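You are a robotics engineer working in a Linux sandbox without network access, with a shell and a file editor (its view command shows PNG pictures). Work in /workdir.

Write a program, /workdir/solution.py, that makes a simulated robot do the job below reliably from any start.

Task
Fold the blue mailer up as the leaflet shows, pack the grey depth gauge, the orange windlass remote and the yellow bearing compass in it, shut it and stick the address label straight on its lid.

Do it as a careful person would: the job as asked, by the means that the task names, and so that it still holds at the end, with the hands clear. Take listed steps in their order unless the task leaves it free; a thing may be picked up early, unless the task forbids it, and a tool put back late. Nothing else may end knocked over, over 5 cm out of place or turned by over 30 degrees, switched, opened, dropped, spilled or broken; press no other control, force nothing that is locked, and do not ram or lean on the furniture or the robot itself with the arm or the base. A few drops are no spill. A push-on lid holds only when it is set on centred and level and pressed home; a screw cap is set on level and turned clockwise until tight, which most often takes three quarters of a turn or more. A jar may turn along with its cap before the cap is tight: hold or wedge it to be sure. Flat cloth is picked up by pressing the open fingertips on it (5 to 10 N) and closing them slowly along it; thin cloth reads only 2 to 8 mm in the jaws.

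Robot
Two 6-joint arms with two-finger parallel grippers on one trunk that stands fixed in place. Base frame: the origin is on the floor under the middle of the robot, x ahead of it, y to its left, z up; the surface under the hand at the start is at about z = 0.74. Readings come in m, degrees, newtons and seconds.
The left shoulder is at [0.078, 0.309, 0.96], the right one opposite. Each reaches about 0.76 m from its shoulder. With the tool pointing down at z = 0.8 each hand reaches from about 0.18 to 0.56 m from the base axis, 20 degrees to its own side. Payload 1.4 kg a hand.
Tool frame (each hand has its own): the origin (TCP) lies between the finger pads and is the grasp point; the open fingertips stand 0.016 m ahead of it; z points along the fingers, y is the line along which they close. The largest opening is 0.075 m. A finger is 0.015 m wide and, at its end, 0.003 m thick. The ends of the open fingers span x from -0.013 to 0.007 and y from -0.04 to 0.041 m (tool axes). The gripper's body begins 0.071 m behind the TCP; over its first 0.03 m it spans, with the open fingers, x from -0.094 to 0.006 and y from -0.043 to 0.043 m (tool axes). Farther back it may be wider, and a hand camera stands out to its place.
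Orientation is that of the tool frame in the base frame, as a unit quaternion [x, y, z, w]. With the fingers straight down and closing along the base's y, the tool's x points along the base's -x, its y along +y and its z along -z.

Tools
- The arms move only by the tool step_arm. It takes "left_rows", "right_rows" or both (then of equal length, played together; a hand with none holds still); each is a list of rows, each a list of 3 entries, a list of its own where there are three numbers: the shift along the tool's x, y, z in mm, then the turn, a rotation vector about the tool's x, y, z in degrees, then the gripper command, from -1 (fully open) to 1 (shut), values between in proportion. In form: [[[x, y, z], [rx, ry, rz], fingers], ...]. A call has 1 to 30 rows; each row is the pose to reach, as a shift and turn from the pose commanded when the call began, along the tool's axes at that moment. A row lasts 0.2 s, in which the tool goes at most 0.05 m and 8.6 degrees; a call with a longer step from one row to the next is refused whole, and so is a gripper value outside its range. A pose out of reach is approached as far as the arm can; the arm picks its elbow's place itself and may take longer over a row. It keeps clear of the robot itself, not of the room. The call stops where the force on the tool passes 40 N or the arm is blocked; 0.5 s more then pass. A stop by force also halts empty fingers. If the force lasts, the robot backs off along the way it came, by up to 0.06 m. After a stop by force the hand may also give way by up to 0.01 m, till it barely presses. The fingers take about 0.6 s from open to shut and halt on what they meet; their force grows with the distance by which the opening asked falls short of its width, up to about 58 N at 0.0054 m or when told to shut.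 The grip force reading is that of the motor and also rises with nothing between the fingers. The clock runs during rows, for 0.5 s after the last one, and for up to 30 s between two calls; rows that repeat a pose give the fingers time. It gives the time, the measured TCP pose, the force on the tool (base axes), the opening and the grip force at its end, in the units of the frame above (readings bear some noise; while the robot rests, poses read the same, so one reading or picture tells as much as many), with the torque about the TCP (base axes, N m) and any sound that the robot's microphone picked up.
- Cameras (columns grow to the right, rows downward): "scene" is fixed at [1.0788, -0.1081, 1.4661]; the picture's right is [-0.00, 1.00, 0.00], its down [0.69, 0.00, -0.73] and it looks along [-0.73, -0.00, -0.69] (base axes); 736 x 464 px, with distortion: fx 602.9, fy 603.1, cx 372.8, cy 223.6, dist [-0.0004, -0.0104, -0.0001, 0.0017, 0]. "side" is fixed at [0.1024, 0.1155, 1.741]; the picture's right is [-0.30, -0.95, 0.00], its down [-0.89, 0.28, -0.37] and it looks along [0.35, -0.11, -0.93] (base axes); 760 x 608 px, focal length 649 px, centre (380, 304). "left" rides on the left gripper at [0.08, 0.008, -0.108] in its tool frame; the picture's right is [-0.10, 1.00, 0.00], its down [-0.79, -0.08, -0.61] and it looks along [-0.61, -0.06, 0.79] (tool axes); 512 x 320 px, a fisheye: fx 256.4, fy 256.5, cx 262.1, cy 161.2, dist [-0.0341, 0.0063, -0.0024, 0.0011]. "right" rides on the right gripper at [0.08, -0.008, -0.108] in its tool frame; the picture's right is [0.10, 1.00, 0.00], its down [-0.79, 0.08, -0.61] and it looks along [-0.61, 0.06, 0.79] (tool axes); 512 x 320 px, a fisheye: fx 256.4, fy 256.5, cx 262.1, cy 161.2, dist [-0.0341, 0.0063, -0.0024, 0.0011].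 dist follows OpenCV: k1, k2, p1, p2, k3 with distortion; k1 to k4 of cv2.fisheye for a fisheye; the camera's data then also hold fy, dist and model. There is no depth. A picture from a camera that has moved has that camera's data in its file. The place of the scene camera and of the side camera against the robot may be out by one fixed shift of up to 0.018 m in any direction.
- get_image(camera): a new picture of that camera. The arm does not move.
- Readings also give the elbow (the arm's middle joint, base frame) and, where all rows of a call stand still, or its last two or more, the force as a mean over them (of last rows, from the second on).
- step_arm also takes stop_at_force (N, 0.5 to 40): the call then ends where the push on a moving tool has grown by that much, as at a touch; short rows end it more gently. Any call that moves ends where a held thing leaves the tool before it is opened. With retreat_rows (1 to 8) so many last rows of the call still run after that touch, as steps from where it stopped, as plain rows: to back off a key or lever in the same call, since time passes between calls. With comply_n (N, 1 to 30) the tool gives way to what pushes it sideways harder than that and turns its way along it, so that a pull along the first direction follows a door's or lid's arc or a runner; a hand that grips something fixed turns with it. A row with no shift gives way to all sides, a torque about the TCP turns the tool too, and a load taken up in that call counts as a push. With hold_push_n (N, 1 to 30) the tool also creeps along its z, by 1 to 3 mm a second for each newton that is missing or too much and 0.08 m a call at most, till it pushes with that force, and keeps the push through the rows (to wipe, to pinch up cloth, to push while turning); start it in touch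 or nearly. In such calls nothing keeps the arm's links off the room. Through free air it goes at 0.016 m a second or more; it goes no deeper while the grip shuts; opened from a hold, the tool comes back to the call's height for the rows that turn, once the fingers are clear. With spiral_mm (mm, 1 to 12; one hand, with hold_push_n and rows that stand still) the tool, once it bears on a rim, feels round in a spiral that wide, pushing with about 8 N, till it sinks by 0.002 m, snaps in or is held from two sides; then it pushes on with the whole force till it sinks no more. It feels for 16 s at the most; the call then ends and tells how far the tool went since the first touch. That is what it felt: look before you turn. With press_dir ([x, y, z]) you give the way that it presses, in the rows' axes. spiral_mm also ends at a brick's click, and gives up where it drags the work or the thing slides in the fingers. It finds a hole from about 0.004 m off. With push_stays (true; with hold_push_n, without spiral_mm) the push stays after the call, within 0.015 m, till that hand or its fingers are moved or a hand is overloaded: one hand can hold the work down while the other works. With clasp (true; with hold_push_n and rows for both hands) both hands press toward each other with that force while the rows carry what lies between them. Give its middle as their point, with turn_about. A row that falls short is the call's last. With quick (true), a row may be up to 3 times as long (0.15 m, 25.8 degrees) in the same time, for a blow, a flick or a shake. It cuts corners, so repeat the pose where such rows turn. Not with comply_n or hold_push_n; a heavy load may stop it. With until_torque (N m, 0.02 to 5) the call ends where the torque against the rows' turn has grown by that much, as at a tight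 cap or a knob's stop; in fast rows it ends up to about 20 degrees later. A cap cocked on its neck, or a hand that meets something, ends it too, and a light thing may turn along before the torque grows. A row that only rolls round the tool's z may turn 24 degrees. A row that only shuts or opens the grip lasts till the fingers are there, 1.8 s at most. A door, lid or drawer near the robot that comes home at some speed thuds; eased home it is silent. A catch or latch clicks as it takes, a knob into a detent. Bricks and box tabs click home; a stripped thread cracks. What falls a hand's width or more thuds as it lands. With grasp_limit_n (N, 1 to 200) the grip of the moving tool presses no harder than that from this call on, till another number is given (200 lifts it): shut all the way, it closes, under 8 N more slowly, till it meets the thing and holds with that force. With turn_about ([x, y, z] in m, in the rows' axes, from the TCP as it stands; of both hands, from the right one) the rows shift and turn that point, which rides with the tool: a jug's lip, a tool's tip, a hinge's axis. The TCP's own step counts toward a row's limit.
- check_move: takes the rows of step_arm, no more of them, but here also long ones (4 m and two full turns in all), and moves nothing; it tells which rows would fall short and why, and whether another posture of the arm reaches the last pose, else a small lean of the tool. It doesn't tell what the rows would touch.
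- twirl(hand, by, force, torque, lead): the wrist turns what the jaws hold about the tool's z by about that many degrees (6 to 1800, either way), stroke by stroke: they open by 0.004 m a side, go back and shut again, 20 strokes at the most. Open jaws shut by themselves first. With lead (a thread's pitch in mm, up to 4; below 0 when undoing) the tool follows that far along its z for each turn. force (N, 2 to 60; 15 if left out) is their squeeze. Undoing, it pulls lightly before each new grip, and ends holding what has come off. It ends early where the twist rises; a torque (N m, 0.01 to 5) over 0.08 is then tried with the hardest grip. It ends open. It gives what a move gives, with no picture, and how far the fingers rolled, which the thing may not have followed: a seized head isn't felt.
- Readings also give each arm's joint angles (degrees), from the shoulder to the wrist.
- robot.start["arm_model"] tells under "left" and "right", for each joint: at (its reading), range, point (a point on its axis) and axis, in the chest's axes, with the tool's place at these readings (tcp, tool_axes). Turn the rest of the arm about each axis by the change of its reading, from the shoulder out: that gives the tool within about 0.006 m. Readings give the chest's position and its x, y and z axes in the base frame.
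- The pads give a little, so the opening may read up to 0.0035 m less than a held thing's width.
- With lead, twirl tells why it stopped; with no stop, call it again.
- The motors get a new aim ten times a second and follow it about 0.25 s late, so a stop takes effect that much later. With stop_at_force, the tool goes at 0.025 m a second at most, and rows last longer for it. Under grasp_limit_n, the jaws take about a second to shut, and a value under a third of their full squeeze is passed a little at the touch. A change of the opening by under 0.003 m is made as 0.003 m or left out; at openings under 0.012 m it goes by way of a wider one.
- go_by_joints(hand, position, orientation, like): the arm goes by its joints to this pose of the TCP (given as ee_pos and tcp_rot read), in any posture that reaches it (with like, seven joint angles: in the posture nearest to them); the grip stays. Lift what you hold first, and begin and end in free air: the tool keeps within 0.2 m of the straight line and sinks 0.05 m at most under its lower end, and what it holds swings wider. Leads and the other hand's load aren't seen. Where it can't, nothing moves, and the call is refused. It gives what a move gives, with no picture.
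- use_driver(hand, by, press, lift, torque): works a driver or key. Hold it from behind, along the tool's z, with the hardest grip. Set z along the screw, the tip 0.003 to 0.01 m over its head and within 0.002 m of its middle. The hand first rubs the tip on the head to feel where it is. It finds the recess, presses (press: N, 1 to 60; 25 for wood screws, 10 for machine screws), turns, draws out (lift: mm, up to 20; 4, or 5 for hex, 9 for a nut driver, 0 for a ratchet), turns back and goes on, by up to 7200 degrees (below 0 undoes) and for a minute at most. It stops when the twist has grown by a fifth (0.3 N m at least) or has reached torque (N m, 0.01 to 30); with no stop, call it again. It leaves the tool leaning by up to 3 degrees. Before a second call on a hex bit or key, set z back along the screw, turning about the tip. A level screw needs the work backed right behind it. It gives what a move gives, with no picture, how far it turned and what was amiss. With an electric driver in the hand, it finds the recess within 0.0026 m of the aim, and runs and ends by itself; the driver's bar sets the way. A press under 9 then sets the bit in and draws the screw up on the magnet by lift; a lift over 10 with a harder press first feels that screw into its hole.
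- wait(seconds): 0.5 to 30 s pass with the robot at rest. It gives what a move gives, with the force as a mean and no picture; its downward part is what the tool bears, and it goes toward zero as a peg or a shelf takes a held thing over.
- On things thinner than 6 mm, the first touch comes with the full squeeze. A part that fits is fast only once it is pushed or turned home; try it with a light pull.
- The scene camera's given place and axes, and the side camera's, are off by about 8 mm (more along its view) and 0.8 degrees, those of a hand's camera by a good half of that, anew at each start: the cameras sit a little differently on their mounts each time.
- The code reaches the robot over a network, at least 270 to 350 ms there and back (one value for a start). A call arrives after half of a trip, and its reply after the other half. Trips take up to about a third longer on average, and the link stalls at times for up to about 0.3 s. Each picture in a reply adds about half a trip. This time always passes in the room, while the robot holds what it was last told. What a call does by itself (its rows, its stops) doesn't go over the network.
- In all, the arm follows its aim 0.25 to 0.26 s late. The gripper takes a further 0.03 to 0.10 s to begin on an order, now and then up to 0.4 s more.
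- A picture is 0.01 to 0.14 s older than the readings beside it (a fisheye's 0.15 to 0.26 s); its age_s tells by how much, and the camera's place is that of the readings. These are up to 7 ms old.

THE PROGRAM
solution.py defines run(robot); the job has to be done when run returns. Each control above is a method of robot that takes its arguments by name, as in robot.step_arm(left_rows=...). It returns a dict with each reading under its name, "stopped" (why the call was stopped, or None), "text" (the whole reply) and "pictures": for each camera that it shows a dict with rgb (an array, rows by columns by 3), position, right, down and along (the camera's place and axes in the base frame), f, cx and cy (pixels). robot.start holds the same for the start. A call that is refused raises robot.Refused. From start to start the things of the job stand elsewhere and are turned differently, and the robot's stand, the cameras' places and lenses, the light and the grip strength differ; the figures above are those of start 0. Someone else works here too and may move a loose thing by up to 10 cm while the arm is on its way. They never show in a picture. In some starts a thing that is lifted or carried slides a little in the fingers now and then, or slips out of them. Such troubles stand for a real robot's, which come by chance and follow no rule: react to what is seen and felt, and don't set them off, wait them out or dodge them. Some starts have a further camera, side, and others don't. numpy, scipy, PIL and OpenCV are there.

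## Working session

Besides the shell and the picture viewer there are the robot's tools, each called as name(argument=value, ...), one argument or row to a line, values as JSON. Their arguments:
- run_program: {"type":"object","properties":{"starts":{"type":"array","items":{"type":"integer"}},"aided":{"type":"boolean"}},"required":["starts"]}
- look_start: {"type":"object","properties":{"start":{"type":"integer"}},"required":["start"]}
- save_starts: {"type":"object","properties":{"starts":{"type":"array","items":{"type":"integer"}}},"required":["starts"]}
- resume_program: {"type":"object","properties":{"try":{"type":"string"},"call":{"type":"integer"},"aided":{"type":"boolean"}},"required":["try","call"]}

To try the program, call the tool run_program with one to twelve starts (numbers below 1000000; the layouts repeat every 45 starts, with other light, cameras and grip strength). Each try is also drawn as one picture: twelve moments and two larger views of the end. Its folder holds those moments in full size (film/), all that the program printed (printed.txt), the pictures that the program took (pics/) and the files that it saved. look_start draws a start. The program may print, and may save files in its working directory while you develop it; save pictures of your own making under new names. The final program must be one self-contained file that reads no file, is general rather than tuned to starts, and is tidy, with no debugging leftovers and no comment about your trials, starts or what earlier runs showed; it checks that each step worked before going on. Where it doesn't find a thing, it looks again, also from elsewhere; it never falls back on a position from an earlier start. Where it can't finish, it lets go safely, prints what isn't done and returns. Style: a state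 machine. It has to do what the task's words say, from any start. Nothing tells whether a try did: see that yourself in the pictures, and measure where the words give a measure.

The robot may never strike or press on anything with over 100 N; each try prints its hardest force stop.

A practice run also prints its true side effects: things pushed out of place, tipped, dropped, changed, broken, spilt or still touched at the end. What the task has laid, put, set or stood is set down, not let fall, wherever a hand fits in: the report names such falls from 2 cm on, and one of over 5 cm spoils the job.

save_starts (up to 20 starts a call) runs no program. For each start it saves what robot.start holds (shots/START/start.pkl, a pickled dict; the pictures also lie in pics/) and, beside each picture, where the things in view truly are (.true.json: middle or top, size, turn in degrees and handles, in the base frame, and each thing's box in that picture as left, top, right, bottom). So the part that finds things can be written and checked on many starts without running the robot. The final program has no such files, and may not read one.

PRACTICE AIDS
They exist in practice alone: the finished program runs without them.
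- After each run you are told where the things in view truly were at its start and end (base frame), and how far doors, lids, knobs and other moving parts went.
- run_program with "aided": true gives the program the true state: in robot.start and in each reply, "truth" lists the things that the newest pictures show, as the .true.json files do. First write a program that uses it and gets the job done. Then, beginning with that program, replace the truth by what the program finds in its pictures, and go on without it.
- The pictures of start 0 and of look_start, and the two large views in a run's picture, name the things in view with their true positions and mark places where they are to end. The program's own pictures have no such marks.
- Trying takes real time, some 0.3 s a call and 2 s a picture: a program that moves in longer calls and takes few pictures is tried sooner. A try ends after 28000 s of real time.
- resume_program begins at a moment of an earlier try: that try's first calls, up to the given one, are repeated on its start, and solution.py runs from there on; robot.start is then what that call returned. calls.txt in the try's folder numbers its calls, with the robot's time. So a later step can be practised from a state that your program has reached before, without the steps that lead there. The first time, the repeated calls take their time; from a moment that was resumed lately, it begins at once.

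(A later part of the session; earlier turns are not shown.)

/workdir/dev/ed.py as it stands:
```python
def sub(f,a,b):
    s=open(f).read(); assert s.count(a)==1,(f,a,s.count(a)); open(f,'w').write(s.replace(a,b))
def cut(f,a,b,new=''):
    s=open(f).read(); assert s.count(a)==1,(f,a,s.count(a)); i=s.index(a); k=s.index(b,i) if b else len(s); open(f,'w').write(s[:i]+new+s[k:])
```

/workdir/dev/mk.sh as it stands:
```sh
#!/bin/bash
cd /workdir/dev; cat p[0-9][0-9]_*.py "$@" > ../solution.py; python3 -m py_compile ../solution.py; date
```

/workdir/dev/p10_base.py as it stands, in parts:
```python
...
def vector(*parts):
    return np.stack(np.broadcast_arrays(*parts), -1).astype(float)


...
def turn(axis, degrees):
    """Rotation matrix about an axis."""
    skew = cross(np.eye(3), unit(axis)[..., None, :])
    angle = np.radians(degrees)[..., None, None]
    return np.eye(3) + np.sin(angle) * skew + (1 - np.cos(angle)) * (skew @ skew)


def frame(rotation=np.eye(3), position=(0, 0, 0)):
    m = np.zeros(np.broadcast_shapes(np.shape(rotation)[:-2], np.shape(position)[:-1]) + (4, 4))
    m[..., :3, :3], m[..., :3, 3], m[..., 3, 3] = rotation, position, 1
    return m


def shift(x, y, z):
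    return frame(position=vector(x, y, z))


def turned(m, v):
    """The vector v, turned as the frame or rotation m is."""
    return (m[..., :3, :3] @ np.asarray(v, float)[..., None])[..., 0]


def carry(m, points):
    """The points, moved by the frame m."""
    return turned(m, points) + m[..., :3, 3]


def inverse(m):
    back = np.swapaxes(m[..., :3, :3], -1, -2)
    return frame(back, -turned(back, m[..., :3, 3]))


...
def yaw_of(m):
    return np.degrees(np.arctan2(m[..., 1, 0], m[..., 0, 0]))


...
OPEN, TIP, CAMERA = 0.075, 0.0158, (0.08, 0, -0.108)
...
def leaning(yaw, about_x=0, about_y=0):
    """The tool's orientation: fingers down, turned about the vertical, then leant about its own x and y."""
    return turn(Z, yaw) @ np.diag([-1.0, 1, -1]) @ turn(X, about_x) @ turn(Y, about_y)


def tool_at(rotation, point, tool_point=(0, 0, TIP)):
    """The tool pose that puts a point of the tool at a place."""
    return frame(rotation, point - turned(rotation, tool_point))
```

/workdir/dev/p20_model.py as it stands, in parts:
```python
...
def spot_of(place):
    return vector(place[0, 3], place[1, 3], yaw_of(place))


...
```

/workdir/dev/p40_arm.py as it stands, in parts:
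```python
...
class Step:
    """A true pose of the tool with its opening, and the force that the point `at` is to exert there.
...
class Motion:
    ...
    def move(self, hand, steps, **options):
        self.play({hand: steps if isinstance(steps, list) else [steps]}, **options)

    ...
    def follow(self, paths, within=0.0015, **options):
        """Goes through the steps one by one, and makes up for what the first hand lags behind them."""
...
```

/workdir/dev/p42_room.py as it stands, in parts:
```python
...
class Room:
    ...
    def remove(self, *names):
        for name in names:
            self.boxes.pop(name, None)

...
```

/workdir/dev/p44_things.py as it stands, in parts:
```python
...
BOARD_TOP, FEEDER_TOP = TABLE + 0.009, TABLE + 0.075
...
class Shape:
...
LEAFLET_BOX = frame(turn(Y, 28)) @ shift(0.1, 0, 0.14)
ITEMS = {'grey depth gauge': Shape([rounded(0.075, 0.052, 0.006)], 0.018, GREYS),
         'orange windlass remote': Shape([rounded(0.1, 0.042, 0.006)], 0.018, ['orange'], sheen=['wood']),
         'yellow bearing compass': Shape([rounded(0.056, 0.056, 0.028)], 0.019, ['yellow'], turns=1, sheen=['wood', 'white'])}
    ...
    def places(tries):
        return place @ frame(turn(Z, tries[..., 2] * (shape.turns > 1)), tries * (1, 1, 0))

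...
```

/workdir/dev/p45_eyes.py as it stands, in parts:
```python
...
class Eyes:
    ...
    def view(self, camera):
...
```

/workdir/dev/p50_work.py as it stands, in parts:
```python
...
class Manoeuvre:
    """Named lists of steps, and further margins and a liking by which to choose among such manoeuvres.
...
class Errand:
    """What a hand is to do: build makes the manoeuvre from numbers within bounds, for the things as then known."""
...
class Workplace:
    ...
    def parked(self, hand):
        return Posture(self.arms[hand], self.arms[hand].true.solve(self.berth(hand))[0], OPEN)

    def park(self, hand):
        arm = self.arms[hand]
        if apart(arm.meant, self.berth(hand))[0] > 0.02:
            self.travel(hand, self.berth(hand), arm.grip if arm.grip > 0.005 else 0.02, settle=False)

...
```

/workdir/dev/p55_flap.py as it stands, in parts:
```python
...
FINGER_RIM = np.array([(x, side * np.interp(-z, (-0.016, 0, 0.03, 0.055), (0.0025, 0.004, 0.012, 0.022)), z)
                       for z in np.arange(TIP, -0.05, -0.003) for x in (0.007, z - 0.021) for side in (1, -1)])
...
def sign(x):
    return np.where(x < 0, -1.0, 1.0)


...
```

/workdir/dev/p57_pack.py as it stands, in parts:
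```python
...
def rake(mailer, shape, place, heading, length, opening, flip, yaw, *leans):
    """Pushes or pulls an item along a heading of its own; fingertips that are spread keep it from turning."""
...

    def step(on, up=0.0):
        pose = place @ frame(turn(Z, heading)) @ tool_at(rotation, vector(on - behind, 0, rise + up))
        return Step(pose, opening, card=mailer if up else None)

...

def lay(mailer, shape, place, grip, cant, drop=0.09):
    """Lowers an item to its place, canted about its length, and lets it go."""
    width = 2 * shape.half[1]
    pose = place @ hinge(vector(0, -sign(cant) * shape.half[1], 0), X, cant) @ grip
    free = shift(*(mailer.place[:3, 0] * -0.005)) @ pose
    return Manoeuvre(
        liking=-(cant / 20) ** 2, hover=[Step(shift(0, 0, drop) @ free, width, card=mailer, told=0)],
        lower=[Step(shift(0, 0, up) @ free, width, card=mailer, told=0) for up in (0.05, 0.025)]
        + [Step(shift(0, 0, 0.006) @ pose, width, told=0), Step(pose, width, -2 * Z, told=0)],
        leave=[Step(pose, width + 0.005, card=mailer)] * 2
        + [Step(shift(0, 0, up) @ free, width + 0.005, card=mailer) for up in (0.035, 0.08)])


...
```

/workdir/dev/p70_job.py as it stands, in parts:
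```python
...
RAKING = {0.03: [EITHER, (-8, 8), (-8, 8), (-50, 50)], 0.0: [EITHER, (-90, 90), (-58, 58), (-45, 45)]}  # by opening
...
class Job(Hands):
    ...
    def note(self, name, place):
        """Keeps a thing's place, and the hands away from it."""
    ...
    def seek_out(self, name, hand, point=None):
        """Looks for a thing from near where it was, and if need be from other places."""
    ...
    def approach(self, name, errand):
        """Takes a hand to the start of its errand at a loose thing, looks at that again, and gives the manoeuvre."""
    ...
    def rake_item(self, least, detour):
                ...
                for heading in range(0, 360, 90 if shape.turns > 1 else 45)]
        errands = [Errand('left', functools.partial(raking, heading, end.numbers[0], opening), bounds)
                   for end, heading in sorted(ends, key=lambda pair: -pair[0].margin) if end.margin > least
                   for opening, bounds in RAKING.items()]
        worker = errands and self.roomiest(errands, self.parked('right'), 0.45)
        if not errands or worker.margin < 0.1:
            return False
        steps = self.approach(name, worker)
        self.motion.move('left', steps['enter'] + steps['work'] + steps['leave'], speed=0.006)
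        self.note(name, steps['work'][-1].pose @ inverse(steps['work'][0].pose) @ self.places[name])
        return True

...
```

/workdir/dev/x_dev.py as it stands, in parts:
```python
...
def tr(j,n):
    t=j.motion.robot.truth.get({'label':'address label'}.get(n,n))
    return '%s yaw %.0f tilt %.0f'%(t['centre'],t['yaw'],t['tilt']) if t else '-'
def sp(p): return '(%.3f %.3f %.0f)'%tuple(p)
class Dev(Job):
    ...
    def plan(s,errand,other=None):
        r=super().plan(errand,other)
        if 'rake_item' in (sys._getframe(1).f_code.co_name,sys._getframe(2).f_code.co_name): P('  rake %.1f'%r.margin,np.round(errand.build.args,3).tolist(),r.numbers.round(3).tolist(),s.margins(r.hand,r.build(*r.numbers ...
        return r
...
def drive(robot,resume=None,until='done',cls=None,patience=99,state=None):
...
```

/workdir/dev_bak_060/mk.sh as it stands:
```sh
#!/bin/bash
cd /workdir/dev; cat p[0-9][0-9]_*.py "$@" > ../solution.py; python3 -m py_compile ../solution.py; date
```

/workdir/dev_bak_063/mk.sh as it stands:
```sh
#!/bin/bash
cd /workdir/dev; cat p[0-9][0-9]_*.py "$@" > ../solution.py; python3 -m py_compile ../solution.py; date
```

```bash
cd /workdir/dev; cat p10_base.py | head -120; grep -n "FINGER_RIM\|def corner" -A3 p15_body.py p55_flap.py | head -60
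```

```text
import contextlib
import copy
import functools
import math
import re

import cv2
import numpy as np
from scipy.optimize import least_squares
from scipy.spatial.transform import Rotation


# ---------------------------------------------------------------- rigid motions
# Most of these also take stacks of vectors, angles or frames.

X, Y, Z = np.eye(3)


def vector(*parts):
    return np.stack(np.broadcast_arrays(*parts), -1).astype(float)


def scaled(v, factor):
    return v * np.asarray(factor, float)[..., None]


def size(v):
    return np.sqrt(np.einsum('...i,...i', v, v))


def unit(v):
    return scaled(v, 1 / np.maximum(size(v), 1e-12))


def cross(a, b):
    a, b = np.asarray(a, float), np.asarray(b, float)
    return a[..., [1, 2, 0]] * b[..., [2, 0, 1]] - a[..., [2, 0, 1]] * b[..., [1, 2, 0]]


def turn(axis, degrees):
    """Rotation matrix about an axis."""
    skew = cross(np.eye(3), unit(axis)[..., None, :])
    angle = np.radians(degrees)[..., None, None]
    return np.eye(3) + np.sin(angle) * skew + (1 - np.cos(angle)) * (skew @ skew)


def frame(rotation=np.eye(3), position=(0, 0, 0)):
    m = np.zeros(np.broadcast_shapes(np.shape(rotation)[:-2], np.shape(position)[:-1]) + (4, 4))
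    m[..., :3, :3], m[..., :3, 3], m[..., 3, 3] = rotation, position, 1
    return m


def shift(x, y, z):
    return frame(position=vector(x, y, z))


def turned(m, v):
    """The vector v, turned as the frame or rotation m is."""
    return (m[..., :3, :3] @ np.asarray(v, float)[..., None])[..., 0]


def carry(m, points):
    """The points, moved by the frame m."""
    return turned(m, points) + m[..., :3, 3]


def inverse(m):
    back = np.swapaxes(m[..., :3, :3], -1, -2)
    return frame(back, -turned(back, m[..., :3, 3]))


def hinge(point, axis, degrees):
    """A turn about the line through a point."""
    r = turn(axis, degrees)
    return frame(r, point - turned(r, point))


def yaw_of(m):
    return np.degrees(np.arctan2(m[..., 1, 0], m[..., 0, 0]))


def rotvec(rotation):
    return Rotation.from_matrix(rotation).as_rotvec()


def small_motion(six):
    """Frame from a shift and a rotation vector."""
    return frame(turn(six[3:6], np.degrees(size(six[3:6]))), six[:3])


def apart(a, b):
    """Distance (m) and angle (degrees) between two frames."""
    cosine = ((a[..., :3, :3] * b[..., :3, :3]).sum((-1, -2)) - 1) / 2
    return size(a[..., :3, 3] - b[..., :3, 3]), np.degrees(np.arccos(np.clip(cosine, -1, 1)))


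def twist(point, axis):
    """Unit turn about a line as (shift of the origin, rotation vector)."""
    return np.concatenate(np.broadcast_arrays(cross(point, axis), axis), -1)


def free_twists(point, metres, degrees):
    """Six twists, one a column: shifts along and turns about the base's axes."""
    shifts = np.eye(3, 6) * np.broadcast_to(metres, 3)[:, None]
    return np.vstack([shifts, scaled(twist(point, np.eye(3)), np.radians(degrees))]).T


def twisted(m, six):
    """The frame m after a small twist."""
    return frame(small_motion(six)[:3, :3] @ m[:3, :3], m[:3, 3] + six[:3] + cross(six[3:], m[:3, 3]))


# ---------------------------------------------------------------- the arms

SIDE = {'left': 1, 'right': -1}
OTHER = {'left': 'right', 'right': 'left'}
UPPER_ARM, FOREARM, WRIST = 0.264, (0.245, 0.06), 0.074
TOOL = frame([[0, 0, 1], [0, 1, 0], [-1, 0, 0]], (0.1663, 0, -0.044))
LINKS = np.array([(0, 0, 0), (0.02, 0, 0), (0, 0, UPPER_ARM), (FOREARM[0], 0, FOREARM[1]), (WRIST, 0, 0), (0, 0, 0)])
JOINT_AXES = np.array([Z, Y, Y, Y, Z, X])
p55_flap.py:6:FINGER_RIM = np.array([(x, side * np.interp(-z, (-0.016, 0, 0.03, 0.055), (0.0025, 0.004, 0.012, 0.022)), z)
p55_flap.py-7-                       for z in np.arange(TIP, -0.05, -0.003) for x in (0.007, z - 0.021) for side in (1, -1)])
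p55_flap.py-8-CREASE_MOMENTS, TABLE_FRICTION = (0.6, 1.1), 0.6
p55_flap.py-9-
--
p55_flap.py:46:def corner(lean):
p55_flap.py-47-    """The x of the fingertip's corner that leads when the tool leans about its y."""
p55_flap.py-48-    return 0.0005 - 0.0055 * np.tanh(lean / 3)
p55_flap.py-49-
--
p55_flap.py:145:    rim = (FINGER_RIM - (0, 0, TIP)) @ np.swapaxes(local, -1, -2)
p55_flap.py-146-
p55_flap.py-147-    def touching(reach):
p55_flap.py-148-        tip = vector(flap.length, flap.run * along, 0) + scaled(down, reach)
```

```bash
cd /workdir/dev; cat p15_body.py; cat p25_view.py | head -60; cat lib.py
```

```text
# ---------------------------------------------------------------- the robot's shape, as balls (x, y, z, radius)

def row_of_balls(a, b, radius, count):
    return [(*p, radius) for p in np.linspace(a, b, count)]


def finger_balls():
    """One finger in the tool frame, its inner face at y = 0."""
    balls = []
    for z, half in ((0.014, 0.002), (0.009, 0.0022), (0.002, 0.0026), (-0.007, 0.0032), (-0.018, 0.0045),
                    (-0.03, 0.007), (-0.044, 0.01), (-0.058, 0.012)):
        heel = -0.006 - (0.016 - z) if z > -0.04 else -0.075 if z > -0.05 else -0.094
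        balls += row_of_balls((0.007 - half, half, z), (heel + 1.4 * half, half, z), half,
                              2 + int((0.007 - heel) / 0.022))
    return np.array(balls)


FINGER = finger_balls()
PALM = np.array(
    [(x, y, -0.083, 0.014) for x in (-0.082, -0.056, -0.032, -0.006) for y in (-0.031, 0, 0.031)]
    + row_of_balls((-0.044, 0, -0.105), (-0.044, 0, -0.175), 0.032, 4)
    + [(-0.083, 0, -0.102, 0.018), (0.088, 0, -0.117, 0.022)]
    + row_of_balls((0, 0, -0.125), (0.06, 0, -0.118), 0.01, 4))
SHUT_HAND = np.vstack([FINGER, FINGER * (1, -1, 1, 1), PALM])
JAW = np.r_[np.ones(len(FINGER)), -np.ones(len(FINGER)), np.zeros(len(PALM))]
ARM = ((1, np.array(row_of_balls((0, 0, 0), (0, 0, UPPER_ARM), 0.045, 6))),
       (2, np.array(row_of_balls((0.04, 0, 0.055), (0.21, 0, 0.06), 0.042, 5) + [(0.245, 0, 0.06, 0.048)]
                    + [ball for s in (-1, 1) for ball in ((0.025, 0.043 * s, 0.047, 0.045), (0, 0.025 * s, 0, 0.045))])),
       (3, np.array([(0.074, 0, 0.06, 0.04), (0.035, 0, 0.05, 0.036)])))
HAND = len(SHUT_HAND)
BASE = np.array([(0.0325, 0, 0.83), (0.1325, 0.43, 0.035)])
TRUNK = np.array([(0, 0, 1.2), (0.105, 0.345, 0.4)])


def moved_balls(m, balls):
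    centres = balls[..., :3] @ np.swapaxes(m[..., :3, :3], -1, -2) + m[..., None, :3, 3]
    return np.concatenate([centres, np.broadcast_to(balls[..., 3:], centres.shape[:-1] + (1,))], -1)


def arm_balls(frames, opening):
    """The hand and the arm in the base frame; the fingers come first."""
    hand = SHUT_HAND + scaled(JAW, opening)[..., None] * (0, 0.5, 0, 0)
    return np.concatenate([moved_balls(frames[..., 6, :, :], hand)]
                          + [moved_balls(frames[..., k, :, :], balls) for k, balls in ARM], -2)


def ball_gap(a, b):
    """The least gap between two sets of balls."""
    a, b = a.astype(np.float32), np.swapaxes(b, -1, -2).astype(np.float32)
    squares = (a[..., :3] ** 2).sum(-1, keepdims=True) - 2 * a[..., :3] @ b[..., :3, :]
    squares += (b[..., :3, :] ** 2).sum(-2, keepdims=True)
    return ((np.sqrt(abs(squares)) - b[..., 3:, :]).min(-1) - a[..., 3]).min(-1)


def box_gaps(balls, middle, half):
    x, y, z = (abs(balls[..., k] - middle[k]) - half[k] for k in range(3))
    outside = np.sqrt(np.maximum(x, 0) ** 2 + np.maximum(y, 0) ** 2 + np.maximum(z, 0) ** 2)
    return outside + np.minimum(np.maximum(np.maximum(x, y), z), 0) - balls[..., 3]


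# ---------------------------------------------------------------- pictures

COLOURS = {'wood': (0.27, -0.3), 'green': (-0.31, -0.13), 'blue': (-0.4, 0.35), 'teal': (-0.7, 0.12),
           'orange': (0.66, -0.76), 'yellow': (0.17, -1.1), 'grey': (-0.03, -0.02)}
SHADES = list(COLOURS) + ['dark', 'white', 'unseen']


class View:
    """A picture, its lens and the place of its camera."""

    def __init__(self, picture):
        self.rgb = np.asarray(picture['rgb'])
        self.size = np.array(self.rgb.shape[1::-1])
        self.focal = np.array([picture['f'], picture.get('fy') or picture['f']], float)
        self.centre = np.array([picture['cx'], picture['cy']], float)
        self.fisheye = picture.get('model') == 'fisheye'
        self.dist = np.zeros(5) if picture.get('dist') is None else np.array(picture['dist'], float)
        u, _, vt = np.linalg.svd(np.array([picture['right'], picture['down'], picture['along']], float).T)
        self.pose = frame(u @ vt, picture['position'])
        self.slack = np.zeros((6, 0))
        self.robot = np.zeros((0, 4))
        self.mask = np.zeros(self.rgb.shape[:2], np.uint8)
        self.smooth = cv2.GaussianBlur(self.rgb.astype(np.float32), (0, 0), 0.7)
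        red, green, blue = np.moveaxis(self.smooth, 2, 0)
        self.blueness = (blue - red) / (blue + red + 20)
        self.light = np.log(red + green + blue + 30)
        self.shades = None

    @property
    def eye(self):
        return self.pose[:3, 3]

    def lens(self, local):
        """Pixels of points that are given in the camera's own frame."""
        x, y, z = np.moveaxis(local, -1, 0)
        k = self.dist
        if self.fisheye:
            r = np.hypot(x, y) + 1e-12
            t = np.minimum(np.arctan2(r, z), 1.6)
            s = t * (1 + t ** 2 * (k[0] + t ** 2 * (k[1] + t ** 2 * (k[2] + t ** 2 * k[3])))) / r
            x, y = x * s, y * s
        else:
            x, y = x / np.maximum(z, 0.01), y / np.maximum(z, 0.01)
            r2 = np.minimum(x * x + y * y, 1.0)
            s = 1 + r2 * (k[0] + r2 * (k[1] + r2 * k[4]))
            x, y = (x * s + 2 * k[2] * x * y + k[3] * (r2 + 2 * x * x),
                    y * s + 2 * k[3] * x * y + k[2] * (r2 + 2 * y * y))
        return np.stack([x, y], -1) * self.focal + self.centre

    def project(self, points):
        return self.lens((np.asarray(points, float) - self.eye) @ self.pose[:3, :3])

    def shows(self, pixels, margin=3):
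        inside = ((pixels > margin) & (pixels < self.size - 1 - margin)).all(-1)
        x, y = np.moveaxis(np.clip(pixels, 0, self.size - 1).round().astype(int), -1, 0)
        return inside & (self.mask[y, x] == 0)

    def sample(self, image, pixels):
from util import *
import time
for f in sorted(glob.glob('/workdir/dev/p[0-7][0-9]_*.py'))+['/workdir/dev/x_dev.py']: exec(compile(open(f).read(),f,'exec'))
def true_mailer(T):
    m=[t for t in T if t['name']=='blue mailer'][0]
    return Mailer(frame(turn(Z,m['yaw']+90),(m['centre'][0],m['centre'][1],0.74)),{SHORT(t['name']):t['now'] for t in T if 'now' in t})
def overlay(view,mailer,scale=1,im=None):
    im=cv2.resize(view.rgb,None,fx=scale,fy=scale,interpolation=cv2.INTER_CUBIC) if im is None else im
    i,p,o,b=visible_edges(view,mailer.frames())
    for a,bb in zip((view.project(p)+0.5)*scale-0.5,b): cv2.circle(im,tuple(int(v) for v in a.round()),0 if scale<2 else 1,(255,0,255) if bb else (255,255,0),-1)
    return im
def tile(ims,n,name='a'):
    h=max(i.shape[0] for i in ims); w=max(i.shape[1] for i in ims)
    ims=[np.pad(i,((0,h-i.shape[0]),(0,w-i.shape[1]),(0,0))) for i in ims]
    while len(ims)%n: ims.append(0*ims[0])
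    save(name,np.vstack([np.hstack(ims[j:j+n]) for j in range(0,len(ims),n)]))
def draw(steps,axes=(0,2),scale=1100,W=300,H=330,centre=(0.02,0.13),every=1):
    ims=[]
    for s in steps[::every]:
        if s.card is None: continue
        im=np.full((H,W,3),255,np.uint8); B=inverse(s.card.place)
        px=lambda p:np.stack([(p[...,axes[0]]-centre[0])*scale+W/2,H/2-(p[...,axes[1]]-centre[1])*scale],-1).round().astype(np.int32)
        for n,m in zip(NAMES,s.card.frames()):
            o=PANELS[n][3]; cv2.polylines(im,[px(carry(B@m,vector(o[:,0],o[:,1],CARD/2)))],True,(0,0,255) if n in s.touch else(160,160,220),1)
        for b in moved_balls(B@s.pose,SHUT_HAND+scaled(JAW,s.opening)[...,None]*(0,.5,0,0)): cv2.circle(im,tuple(int(v) for v in px(b)),max(1,int(b[3]*scale)),(60,60,60),1)
        a=carry(B,s.at); cv2.line(im,tuple(int(v) for v in px(a)),tuple(int(v) for v in px(a+turned(B,s.force)*0.01)),(255,0,0),2)
        cv2.putText(im,'%.0f'%(1000*s.opening),(3,14),0,0.5,(0,0,0),1); ims.append(im)
    return ims
def folder(run): return sorted(glob.glob('/workdir/runs/%s*'%run),key=len)[0]
class Replay:
    start={}; truth={}; fresh={}; n=0
    def __init__(s,pics): s.pics=pics
    def get_image(s,camera): return dict(pictures={camera:s.pics[camera]})
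def logs(run):
    L=pickle.load(open(folder(run)+'/log.pkl','rb'))
    F=sorted((f for f in glob.glob(folder(run)+'/pics/*.png') if not os.path.basename(f).startswith('000')),key=lambda f:int(os.path.basename(f).split('_')[0]))
    G=[l for l in L if 'cam' in l]
    if len(F)!=len(G): print('pics',len(F),'log',len(G))
    for l,f in zip(G[::-1],F[::-1]): l['run']=run; l['file']=f
    return L
def picture(l): return l.get('pic') or loadpic(l['file'])
def replay(l):
    j=thaw(l['state'],Replay({l['cam']:picture(l)})); j.eyes.__dict__.setdefault('last',{}); return j,j.eyes.view(l['cam'])
def worst(j,h,M,n=3,other=None):
    a=j.arms[h]; R=[]
    for part,steps in M.parts.items():
        for k,s in enumerate(steps):
            if s.card is None: continue
            q=a.true.solve(s.pose)[0]; Q=Posture(a,q[None],np.array([s.opening]),s.yielding(a.true.frames(q))[None]); m=j.room.margins(Q,s.card.frames(),other,s.touch)[0]
            R.append((round(float(m.min()),2),part,k,m.round(1).tolist(),q.round().tolist()))
    for r in sorted(R)[:n]: print('   ',*r)

class Idle: start={}; truth={}; fresh={}; n=0
def load(run,n):
    L=pickle.load(open(folder(run)+'/log.pkl','rb')); l=[l for l in L if l['n']<=n][-1]; return thaw(l['state'],Idle())
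```

```bash
cd /workdir/dev; export OMP_NUM_THREADS=1 OPENBLAS_NUM_THREADS=1; sed -n 120,187p p10_base.py | grep -n "def leaning" -A8; grep -n "def leaning" -A8 p55_flap.py; grep -n "def tool_at" -A5 p*.py; python3 - <<EOF
from lib import *
shape=ITEMS['grey depth gauge']
for flip,yaw,a,b in((-1,-5,5.6,-39),(-1,-8,8,-47),(-1,-2,2,-27),(1,-8,-8,-8),(1,5,8,3),(1,-8,-5.7,11),(1,-5,8,21)):
    rotation = leaning(90 - 90 * sign(flip) + yaw, a,b); opening=.03
    rim = (FINGER_RIM + np.sign(FINGER_RIM) * Y * opening / 2 - (0, 0, TIP)) @ np.swapaxes(rotation, -1, -2)
    rise = 0.001 - rim[..., 2].min(-1)
    ok=rim[:,2]+rise<.02; k=np.where(ok,rim[:,0],-1).argmax()
    print(flip,yaw,a,b,'tool x',rotation[:,0].round(2),'z',rotation[:,2].round(2),'rise %.1f ahead %.1f'%(1000*rise,1000*rim[k,0]),FINGER_RIM[k])
EOF
```

```text
61:def leaning(yaw, about_x=0, about_y=0):
62-    """The tool's orientation: fingers down, turned about the vertical, then leant about its own x and y."""
63-    return turn(Z, yaw) @ np.diag([-1.0, 1, -1]) @ turn(X, about_x) @ turn(Y, about_y)
64-
65-
66-def tool_at(rotation, point, tool_point=(0, 0, TIP)):
67-    """The tool pose that puts a point of the tool at a place."""
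68-    return frame(rotation, point - turned(rotation, tool_point))
p10_base.py:185:def tool_at(rotation, point, tool_point=(0, 0, TIP)):
p10_base.py-186-    """The tool pose that puts a point of the tool at a place."""
p10_base.py-187-    return frame(rotation, point - turned(rotation, tool_point))
-1 -5 5.6 -39 tool x [ 0.78 -0.01 -0.63] z [-0.62  0.13 -0.77] rise 7.1 ahead 18.5 [ 0.007  0.006 -0.008]
-1 -8 8 -47 tool x [ 0.69  0.01 -0.72] z [-0.71  0.2  -0.68] rise 8.5 ahead 21.0 [ 0.007  0.007 -0.011]
-1 -2 2 -27 tool x [ 0.89 -0.02 -0.45] z [-0.45  0.05 -0.89] rise 4.8 ahead 15.1 [ 0.007 -0.005 -0.002]
1 -8 -8 -8 tool x [-0.98  0.16 -0.14] z [ 0.16  0.12 -0.98] rise 4.4 ahead 15.0 [-0.014  0.003  0.007]
1 5 8 3 tool x [-1.   -0.08  0.05] z [-0.04 -0.14 -0.99] rise 3.7 ahead 22.1 [-0.023  0.005 -0.002]
1 -8 -5.7 11 tool x [-0.97  0.12  0.19] z [-0.18  0.12 -0.98] rise 3.7 ahead 29.7 [-0.029 -0.006 -0.008]
1 -5 8 21 tool x [-0.93  0.13  0.35] z [-0.37 -0.1  -0.92] rise 5.3 ahead 49.6 [-0.038  0.009 -0.017]
```

```bash
cd /workdir/dev; cat > e44.py <<'EOF'
def run(robot):
    j,state,sets=drive(robot,until='crease the flaps')
    name=j.item='grey depth gauge'; shape=ITEMS[name]; A=j.arms['left']; spy=j.motion.robot
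    def rep(tag):
        j.eyes.view('scene')
        print(tag,spy.n,'tip',(1000*(carry(A.pose,(0,0,TIP))-(0,0,BOARD_TOP))).round(1),'lag',(1000*(carry(A.pose,(0,0,TIP))-carry(A.meant,(0,0,TIP)))).round(1),'F',A.force.round(1),tr(j,name))
    j.park('right'); j.seek_out(name,'left'); j.room.remove(name)
    heading=90 if yaw_of(j.places[name])>0 else 270
    heading=max((90,270),key=lambda h:-(j.places[name][:3,:3]@turn(Z,h))[0,0])
    w=j.plan(Errand('left',lambda *p:rake(j.mailer,shape,j.places[name],heading,0.12,0.03,*p),RAKING[0.03]),j.parked('right'))
    print(heading,w.margin,w.numbers,sp(spot_of(j.places[name])))
    steps=j.approach(name,w); rep('hover')
    j.motion.move('left',steps['enter'],speed=0.006); rep('enter')
    p=steps['enter'][-1].pose
    for d in(0.003,0.006,0.009,0.012,0.016,0.02,0.0):
        j.motion.move('left',Step(shift(0,0,-d)@p,0.03),speed=0.004); rep('down %.0f'%(1000*d))
    q=steps['work'][-1].pose
    for t in np.linspace(0,1,13)[1:]:
        j.motion.move('left',Step(shift(*(t*(q-p)[:3,3]))@p,0.03),speed=0.006); rep('pull %.0f'%(125*t))
        if t<.5: j.eyes.view('left')
    j.motion.move('left',steps['leave'],speed=0.006); rep('left')
EOF
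./mk.sh x_dev.py e44.py
```

```text
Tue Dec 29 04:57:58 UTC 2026
```

run_program(
  starts=[33,13],
  aided=true,
)

```text
start 33: the program ran to its end; ended at 130 s after 101 calls; force stops 0; side effects: none; picture: runs/073_start33/film.png
truly, at the start (base frame, m): blue mailer middle [0.392, -0.214, 0.741], turned -71.0 degrees; grey depth gauge middle [0.671, 0.128, 0.758], turned -92.0 degrees; blue mailer inside top [0.396, -0.212, 0.743], turned -71.0 degrees; orange windlass remote middle [0.581, 0.126, 0.758], turned -85.0 degrees; yellow bearing compass middle [0.496, 0.124, 0.758], turned -89.0 degrees; address label middle [0.59, -0.473, 0.815], turned -87.0 degrees; blue mailer front wall middle [0.303, -0.245, 0.741], turned to 0.0 degrees (shut 90.0, open 0.0); blue mailer right front ear middle [0.346, -0.365, 0.741], turned to -0.0 degrees (shut 90.0, open 0.0); blue mailer left front ear middle [0.262, -0.124, 0.741], turned to -0.0 degrees (shut 90.0, open 0.0); blue mailer right outer wall middle [0.438, -0.343, 0.741], turned to 0.0 degrees (shut 90.0, open 0.0); blue mailer left outer wall middle [0.347, -0.084, 0.741], turned to 0.0 degrees (shut 90.0, open 0.0); blue mailer back wall middle [0.482, -0.182, 0.741], turned to -0.0 degrees (shut 90.0, open 0.0); blue mailer right wall top middle [0.45, -0.378, 0.741], turned to 0.0 degrees (shut 90.0, open 0.0); blue mailer left wall top middle [0.335, -0.05, 0.741], turned to 0.0 degrees (shut 90.0, open 0.0); blue mailer right back ear middle [0.523, -0.303, 0.741], turned to 0.0 degrees (shut 90.0, open 0.0); blue mailer right inner wall middle [0.462, -0.412, 0.741], turned to 0.0 degrees (shut 90.0, open 0.0)
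truly, at the end (base frame, m): blue mailer middle [0.392, -0.214, 0.741], turned -71.0 degrees; grey depth gauge middle [0.631, 0.12, 0.758], turned -72.0 degrees; blue mailer inside top [0.396, -0.212, 0.743], turned -71.0 degrees; orange windlass remote middle [0.577, 0.125, 0.758], turned -82.0 degrees; yellow bearing compass middle [0.496, 0.124, 0.758], turned -89.0 degrees; address label middle [0.59, -0.473, 0.815], turned -87.0 degrees; instrument board middle [0.586, 0.126, 0.744], turned -89.0 degrees; blue mailer left lid wing middle [0.532, -0.041, 0.741], turned to 0.0 degrees (shut 90.0, open 0.0); blue mailer right front ear middle [0.346, -0.365, 0.741], turned to -0.0 degrees (shut 90.0, open 0.0); white washing basket middle [0.68, 0.348, 0.77], turned 0.0 degrees; teal crew t-shirt middle [0.672, 0.356, 0.774], its own corners (two of the hem, then the upper outer ends) [[0.638, 0.245, 0.751], [0.729, 0.351, 0.746], [0.715, 0.364, 0.758], [0.598, 0.317, 0.745]], the middle of its top edge [0.701, 0.419, 0.749], 19% lying open; blue mailer front wall middle [0.303, -0.245, 0.741], turned to 0.0 degrees (shut 90.0, open 0.0); blue mailer left back ear middle [0.439, -0.062, 0.741], turned to 0.0 degrees (shut 90.0, open 0.0); blue mailer right outer wall middle [0.438, -0.343, 0.741], turned to 0.0 degrees (shut 90.0, open 0.0); blue mailer tuck flap middle [0.655, -0.122, 0.741], turned to -0.0 degrees (shut 90.0, open 0.0); blue mailer right wall top middle [0.45, -0.378, 0.741], turned to 0.0 degrees (shut 90.0, open 0.0)
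truly, parts that move: blue mailer front wall turns from 90 (shut) to 0 (open) degrees: 0 at the start, 0 to 0 on the way, 0 at the end; blue mailer right front ear turns from 90 (shut) to 0 (open) degrees: -0 at the start, -0 to -0 on the way, -0 at the end; blue mailer left front ear turns from 90 (shut) to 0 (open) degrees: -0 at the start, -0 to -0 on the way, -0 at the end; blue mailer right outer wall turns from 90 (shut) to 0 (open) degrees: 0 at the start, 0 to 0 on the way, 0 at the end; blue mailer left outer wall turns from 90 (shut) to 0 (open) degrees: 0 at the start, 0 to 0 on the way, 0 at the end; blue mailer back wall turns from 90 (shut) to 0 (open) degrees: -0 at the start, -0 to -0 on the way, -0 at the end; blue mailer right wall top turns from 90 (shut) to 0 (open) degrees: 0 at the start, 0 to 0 on the way, 0 at the end; blue mailer left wall top turns from 90 (shut) to 0 (open) degrees: 0 at the start, 0 to 0 on the way, 0 at the end
t72 cpu12 

90 -1.4025192426601443 [ -0.184   0.719   8.    -48.381] (0.675 0.135 89)
hover 54 tip [728.5 132.8  36.7] lag [0.2 2.  1.3] F [-4.8  1.  -0.3] [0.671, 0.128, 0.758] yaw -92 tilt 0
enter 56 tip [729.1 132.1  13.6] lag [0.7 1.3 5. ] F [-5.2  1.3  0.7] [0.671, 0.128, 0.758] yaw -92 tilt 0
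down 3 58 tip [729.3 133.    9.6] lag [0.9 2.3 4. ] F [-1.9  0.2 -0.1] [0.671, 0.128, 0.758] yaw -92 tilt 0
down 6 60 tip [731.6 131.8  10.5] lag [3.2 1.  7.9] F [ 2.2 -1.2 -0.8] [0.671, 0.128, 0.758] yaw -92 tilt 0
down 9 62 tip [732.6 132.    8.2] lag [4.2 1.2 8.6] F [-0.4  0.2 -0.4] [0.671, 0.128, 0.758] yaw -92 tilt 0
down 12 64 tip [732.9 130.2   8.6] lag [ 4.5 -0.5 12. ] F [ 3.1 -0.1  3.2] [0.671, 0.128, 0.758] yaw -92 tilt 0
down 16 66 tip [732.9 131.3   7.5] lag [ 4.5  0.5 14.9] F [-0.9  0.3  3.6] [0.671, 0.128, 0.758] yaw -92 tilt 0
down 20 68 tip [732.9 131.6   7.3] lag [ 4.5  0.8 18.7] F [-2.2  0.5  3.6] [0.671, 0.128, 0.758] yaw -92 tilt 0
down 0 70 tip [731.2 133.2  11.3] lag [2.8 2.4 2.7] F [ 4.7 -1.5 -1.3] [0.671, 0.128, 0.758] yaw -92 tilt 0
pull 10 72 tip [720.3 132.8  12.8] lag [2.3 1.9 4.2] F [ 2.6 -0.1 -0.1] [0.67, 0.128, 0.758] yaw -91 tilt 0
pull 21 75 tip [713.2 132.4  16.1] lag [5.6 1.3 7.6] F [ 1.9 -0.6  0. ] [0.668, 0.127, 0.758] yaw -90 tilt 0
pull 31 78 tip [704.4 133.2  18.8] lag [ 7.2  1.9 10.2] F [1.8 0.3 0.7] [0.663, 0.127, 0.758] yaw -87 tilt 0
pull 42 81 tip [696.5 132.8  20.5] lag [ 9.8  1.3 11.9] F [2.6 0.2 0.7] [0.658, 0.126, 0.758] yaw -84 tilt 0
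pull 52 84 tip [687.7 132.7  22.3] lag [11.3  1.  13.7] F [ 3.6 -1.2 -0.2] [0.652, 0.124, 0.758] yaw -81 tilt 0
pull 62 87 tip [678.6 131.8  22.9] lag [12.7 -0.1 14.3] F [ 2.  -0.2  0.7] [0.645, 0.123, 0.758] yaw -79 tilt 0
pull 73 89 tip [668.6 131.6  24.6] lag [13.1 -0.5 16. ] F [ 1.4 -0.1  1.2] [0.639, 0.121, 0.758] yaw -75 tilt 0
pull 83 91 tip [659.7 131.5  26.3] lag [14.6 -0.7 17.8] F [ 1.8 -0.6  0.1] [0.633, 0.12, 0.758] yaw -72 tilt 0
pull 94 93 tip [649.3 130.9  28. ] lag [14.7 -1.6 19.5] F [1.5 0.5 1.9] [0.631, 0.12, 0.758] yaw -72 tilt 0
pull 104 95 tip [639.  129.4  28.4] lag [14.7 -3.2 19.8] F [ 0.9 -0.5  2.6] [0.631, 0.12, 0.758] yaw -72 tilt 0
pull 115 97 tip [629.1 129.4  28.7] lag [15.3 -3.4 20.2] F [ 1.8 -1.   1.3] [0.631, 0.12, 0.758] yaw -72 tilt 0
pull 125 99 tip [618.2 129.   28.6] lag [14.8 -4.  20. ] F [ 0.7 -0.2  2.2] [0.631, 0.12, 0.758] yaw -72 tilt 0
left 101 tip [608.9 133.9  43.8] lag [1.5 1.  0.2] F [-0.2  0.   0.1] [0.631, 0.12, 0.758] yaw -72 tilt 0

start 13: the program ran to its end; ended at 137 s after 102 calls; force stops 0; side effects: none; picture: runs/073_start13/film.png
truly, at the start (base frame, m): blue mailer middle [0.437, -0.214, 0.741], turned -68.0 degrees; grey depth gauge middle [0.661, 0.117, 0.758], turned -94.0 degrees; blue mailer inside top [0.44, -0.212, 0.743], turned -68.0 degrees; orange windlass remote middle [0.571, 0.118, 0.758], turned -87.0 degrees; yellow bearing compass middle [0.486, 0.12, 0.758], turned -91.0 degrees; address label middle [0.611, -0.441, 0.815], turned -124.0 degrees; blue mailer left front ear middle [0.302, -0.131, 0.741], turned to -0.0 degrees (shut 90.0, open 0.0); blue mailer front wall middle [0.349, -0.25, 0.741], turned to 0.0 degrees (shut 90.0, open 0.0); blue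 mailer left outer wall middle [0.385, -0.087, 0.741], turned to 0.0 degrees (shut 90.0, open 0.0); blue mailer left wall top middle [0.371, -0.053, 0.741], turned to 0.0 degrees (shut 90.0, open 0.0); blue mailer left inner wall middle [0.357, -0.019, 0.741], turned to 0.0 degrees (shut 90.0, open 0.0); blue mailer left back ear middle [0.475, -0.06, 0.741], turned to 0.0 degrees (shut 90.0, open 0.0); blue mailer right front ear middle [0.398, -0.367, 0.741], turned to -0.0 degrees (shut 90.0, open 0.0); blue mailer back wall middle [0.525, -0.178, 0.741], turned to -0.0 degrees (shut 90.0, open 0.0); blue mailer right outer wall middle [0.488, -0.341, 0.741], turned to 0.0 degrees (shut 90.0, open 0.0); blue mailer right wall top middle [0.502, -0.375, 0.741], turned to 0.0 degrees (shut 90.0, open 0.0)
truly, at the end (base frame, m): blue mailer middle [0.437, -0.214, 0.741], turned -68.0 degrees; grey depth gauge middle [0.61, 0.116, 0.758], turned -75.0 degrees; blue mailer inside top [0.44, -0.212, 0.743], turned -68.0 degrees; orange windlass remote middle [0.56, 0.117, 0.758], turned -77.0 degrees; yellow bearing compass middle [0.486, 0.12, 0.758], turned -91.0 degrees; address label middle [0.611, -0.441, 0.815], turned -124.0 degrees; instrument board middle [0.576, 0.118, 0.744], turned -91.0 degrees; blue mailer left lid wing middle [0.568, -0.034, 0.741], turned to 0.0 degrees (shut 90.0, open 0.0); blue mailer left back ear middle [0.475, -0.06, 0.741], turned to 0.0 degrees (shut 90.0, open 0.0); white washing basket middle [0.68, 0.348, 0.77], turned 0.0 degrees; blue mailer right front ear middle [0.398, -0.367, 0.741], turned to -0.0 degrees (shut 90.0, open 0.0); teal crew t-shirt middle [0.672, 0.356, 0.774], its own corners (two of the hem, then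 the upper outer ends) [[0.638, 0.245, 0.751], [0.729, 0.351, 0.746], [0.715, 0.364, 0.758], [0.598, 0.317, 0.745]], the middle of its top edge [0.701, 0.419, 0.749], 19% lying open; blue mailer front wall middle [0.349, -0.25, 0.741], turned to 0.0 degrees (shut 90.0, open 0.0); blue mailer tuck flap middle [0.694, -0.109, 0.741], turned to -0.0 degrees (shut 90.0, open 0.0); blue mailer lid middle [0.611, -0.143, 0.741], turned to -0.0 degrees (shut 90.0, open 0.0); blue mailer left inner wall middle [0.357, -0.019, 0.741], turned to 0.0 degrees (shut 90.0, open 0.0)
truly, parts that move: blue mailer left front ear turns from 90 (shut) to 0 (open) degrees: -0 at the start, -0 to -0 on the way, -0 at the end; blue mailer front wall turns from 90 (shut) to 0 (open) degrees: 0 at the start, 0 to 0 on the way, 0 at the end; blue mailer left outer wall turns from 90 (shut) to 0 (open) degrees: 0 at the start, 0 to 0 on the way, 0 at the end; blue mailer left wall top turns from 90 (shut) to 0 (open) degrees: 0 at the start, 0 to 0 on the way, 0 at the end; blue mailer left inner wall turns from 90 (shut) to 0 (open) degrees: 0 at the start, 0 to 0 on the way, 0 at the end; blue mailer left back ear turns from 90 (shut) to 0 (open) degrees: 0 at the start, 0 to 0 on the way, 0 at the end; blue mailer right front ear turns from 90 (shut) to 0 (open) degrees: -0 at the start, -0 to -0 on the way, -0 at the end; blue mailer back wall turns from 90 (shut) to 0 (open) degrees: -0 at the start, -0 to -0 on the way, -0 at the end
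 cpu11 

90 -1.6199746168613207 [ -0.037   8.      8.    -50.   ] (0.658 0.121 86)
hover 55 tip [715.1 116.3  29.6] lag [-3.   1.7 -5.8] F [ 3.4 -0.2  0.1] [0.661, 0.117, 0.758] yaw -94 tilt 0
enter 57 tip [717.7 117.7   6.8] lag [-0.6  3.1 -1.9] F [-2.3  0.5  1.7] [0.661, 0.117, 0.758] yaw -94 tilt 0
down 3 59 tip [717.7 117.    6.2] lag [-0.6  2.4  0.5] F [-1.1  0.6  1.8] [0.661, 0.117, 0.758] yaw -94 tilt 0
down 6 61 tip [718.2 116.4   6.4] lag [-0.   1.7  3.8] F [-2.6  1.4  0.9] [0.661, 0.117, 0.758] yaw -94 tilt 0
down 9 63 tip [719.5 116.4   7.4] lag [1.2 1.8 7.8] F [ 1.  -0.3  1.3] [0.661, 0.117, 0.758] yaw -94 tilt 0
down 12 65 tip [719.3 116.1   6.4] lag [1.1 1.5 9.8] F [-2.7  1.9  3.6] [0.661, 0.117, 0.758] yaw -94 tilt 0
down 16 67 tip [719.4 116.1   6. ] lag [ 1.1  1.5 13.4] F [-3.8  2.   4.7] [0.661, 0.117, 0.758] yaw -94 tilt 0
down 20 69 tip [720.4 114.6   5.3] lag [ 2.2 -0.  16.6] F [-6.1  2.3  6.4] [0.661, 0.117, 0.758] yaw -94 tilt 0
down 0 71 tip [718.8 116.2   8.4] lag [ 0.5  1.6 -0.2] F [ 1.8 -1.4  0. ] [0.661, 0.117, 0.758] yaw -94 tilt 0
pull 10 73 tip [710.7 117.8  10.1] lag [2.8 2.3 1.5] F [ 2.3 -0.1  0.9] [0.661, 0.117, 0.758] yaw -94 tilt 0
pull 21 76 tip [703.5 118.5  13. ] lag [6.  2.1 4.3] F [ 1.9 -0.4 -0.1] [0.658, 0.117, 0.758] yaw -92 tilt 0
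pull 31 79 tip [695.7 119.8  15.1] lag [8.5 2.5 6.4] F [ 3.2 -0.5  0. ] [0.654, 0.118, 0.758] yaw -90 tilt 0
pull 42 82 tip [685.3 121.5  16.3] lag [8.6 3.3 7.6] F [ 2.3 -0.9  1. ] [0.647, 0.117, 0.758] yaw -86 tilt 0
pull 52 85 tip [676.9 121.6  17.4] lag [10.6  2.5  8.8] F [2.6 0.1 1.4] [0.641, 0.116, 0.758] yaw -83 tilt 0
pull 62 88 tip [666.2 122.8  18.1] lag [10.2  2.8  9.4] F [ 2.5 -0.4  1.2] [0.633, 0.116, 0.758] yaw -78 tilt 0
pull 73 90 tip [656.1 122.8  19.1] lag [10.5  1.8 10.5] F [2.9 0.7 0. ] [0.624, 0.115, 0.758] yaw -76 tilt 0
pull 83 92 tip [648.1 123.6  20.9] lag [12.9  1.8 12.2] F [1.8 0.4 1.6] [0.62, 0.116, 0.758] yaw -76 tilt 0
pull 94 94 tip [641.  124.6  22.4] lag [16.1  1.8 13.7] F [ 2.1 -0.4  0.9] [0.616, 0.116, 0.758] yaw -75 tilt 0
pull 104 96 tip [631.2 125.1  25.5] lag [16.8  1.5 16.9] F [1.9 0.  0.3] [0.61, 0.116, 0.758] yaw -75 tilt 0
pull 115 98 tip [619.4 121.5  25.1] lag [15.3 -3.1 16.5] F [ 0.3 -0.3  1.5] [0.61, 0.116, 0.758] yaw -75 tilt 0
pull 125 100 tip [608.5 123.   25.6] lag [14.8 -2.4 16.9] F [1.8 0.  1.3] [0.61, 0.116, 0.758] yaw -75 tilt 0
left 102 tip [598.8 128.7  41.2] lag [ 1.1  3.5 -2.4] F [0.4 0.5 0. ] [0.61, 0.116, 0.758] yaw -75 tilt 0
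```

```bash
cd /workdir/dev; python3 - <<'EOF'
from ed import *
cut('p57_pack.py','    def step(on, up=0.0):','def lay(','''    push = turned(place @ frame(turn(Z, heading)), vector(1.5, 0, -1 - 3 * abs(rotation[..., 0, 2])))

    def step(on, up=0.0, force=0.0):
        pose = place @ frame(turn(Z, heading)) @ tool_at(rotation, vector(on - behind, 0, rise + up))
        return Step(pose, opening, force * push, card=mailer if up else None)

    return Manoeuvre(
        liking=-0.4 * rotation[..., 2, 2], hover=[step(-0.005, 0.027)], enter=[step(-0.005, 0.005), step(-0.005), step(0, 0, 0.5)],
        work=[step(share * (length + 0.004), 0, 1) for share in (0.25, 0.5, 0.75, 1)],
        leave=[step(length - 0.004, up) for up in (0.005, 0.035)], passing=[step(share * length, 0.005) for share in (0.5, 1)])


''')
sub('p70_job.py',"""        self.motion.move('left', steps['enter'] + steps['work'] + steps['leave'], speed=0.006)
        self.note(name, steps['work'][-1].pose @ inverse(steps['work'][0].pose) @ self.places[name])
""","""        self.motion.move('left', steps['enter'], speed=0.005)
        self.motion.follow({'left': steps['work']}, 0.005, speed=0.005)
        self.motion.move('left', steps['leave'], speed=0.006)
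        self.note(name, steps['work'][-1].pose @ inverse(steps['enter'][-1].pose) @ self.places[name])
""")
EOF
cat > e44.py <<'EOF'
def run(robot):
    j,state,sets=drive(robot,until='crease the flaps')
    A=j.arms['left']; spy=j.motion.robot
    def rep(tag):
        j.eyes.view('scene')
        print(tag,spy.n,'tip',(1000*(carry(A.pose,(0,0,TIP))-(0,0,BOARD_TOP))).round(1),'lag',(1000*(carry(A.pose,(0,0,TIP))-carry(A.meant,(0,0,TIP)))).round(1),'F',A.force.round(1),tr(j,name))
    j.park('right')
    for name,way,length in((list(ITEMS)[1],Y,.04),(list(ITEMS)[2],Y,.04),(list(ITEMS)[0],-X,.03),(list(ITEMS)[1],-Y,.06),(list(ITEMS)[0],-X,.07)):
      try:
        shape=ITEMS[name]; j.item=name
        j.seek_out(name,'left'); j.room.remove(name)
        heading=max((0,90,180,270),key=lambda h:(j.places[name][:3,:3]@turn(Z,h))[:,0]@way)
        if length==.07: j.room.remove(*ITEMS)
        w=j.plan(Errand('left',lambda *p:rake(j.mailer,shape,j.places[name],heading,length,0.03,*p),RAKING[0.03]),j.parked('right'))
        print(name,length,heading,'%.1f'%w.margin,w.numbers)
        steps=j.approach(name,w); rep('hover')
        j.motion.move('left',steps['enter'],speed=0.005); rep('enter')
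        for s in steps['work']:
            j.motion.follow({'left':[s]},0.005,speed=0.005); rep('pull')
        j.motion.move('left',steps['leave'],speed=0.006); rep('left')
        j.note(name, steps['work'][-1].pose @ inverse(steps['enter'][-1].pose) @ j.places[name])
      except Setback as e: print(e)
EOF
./mk.sh x_dev.py e44.py
```

```text
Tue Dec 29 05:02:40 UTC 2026
```

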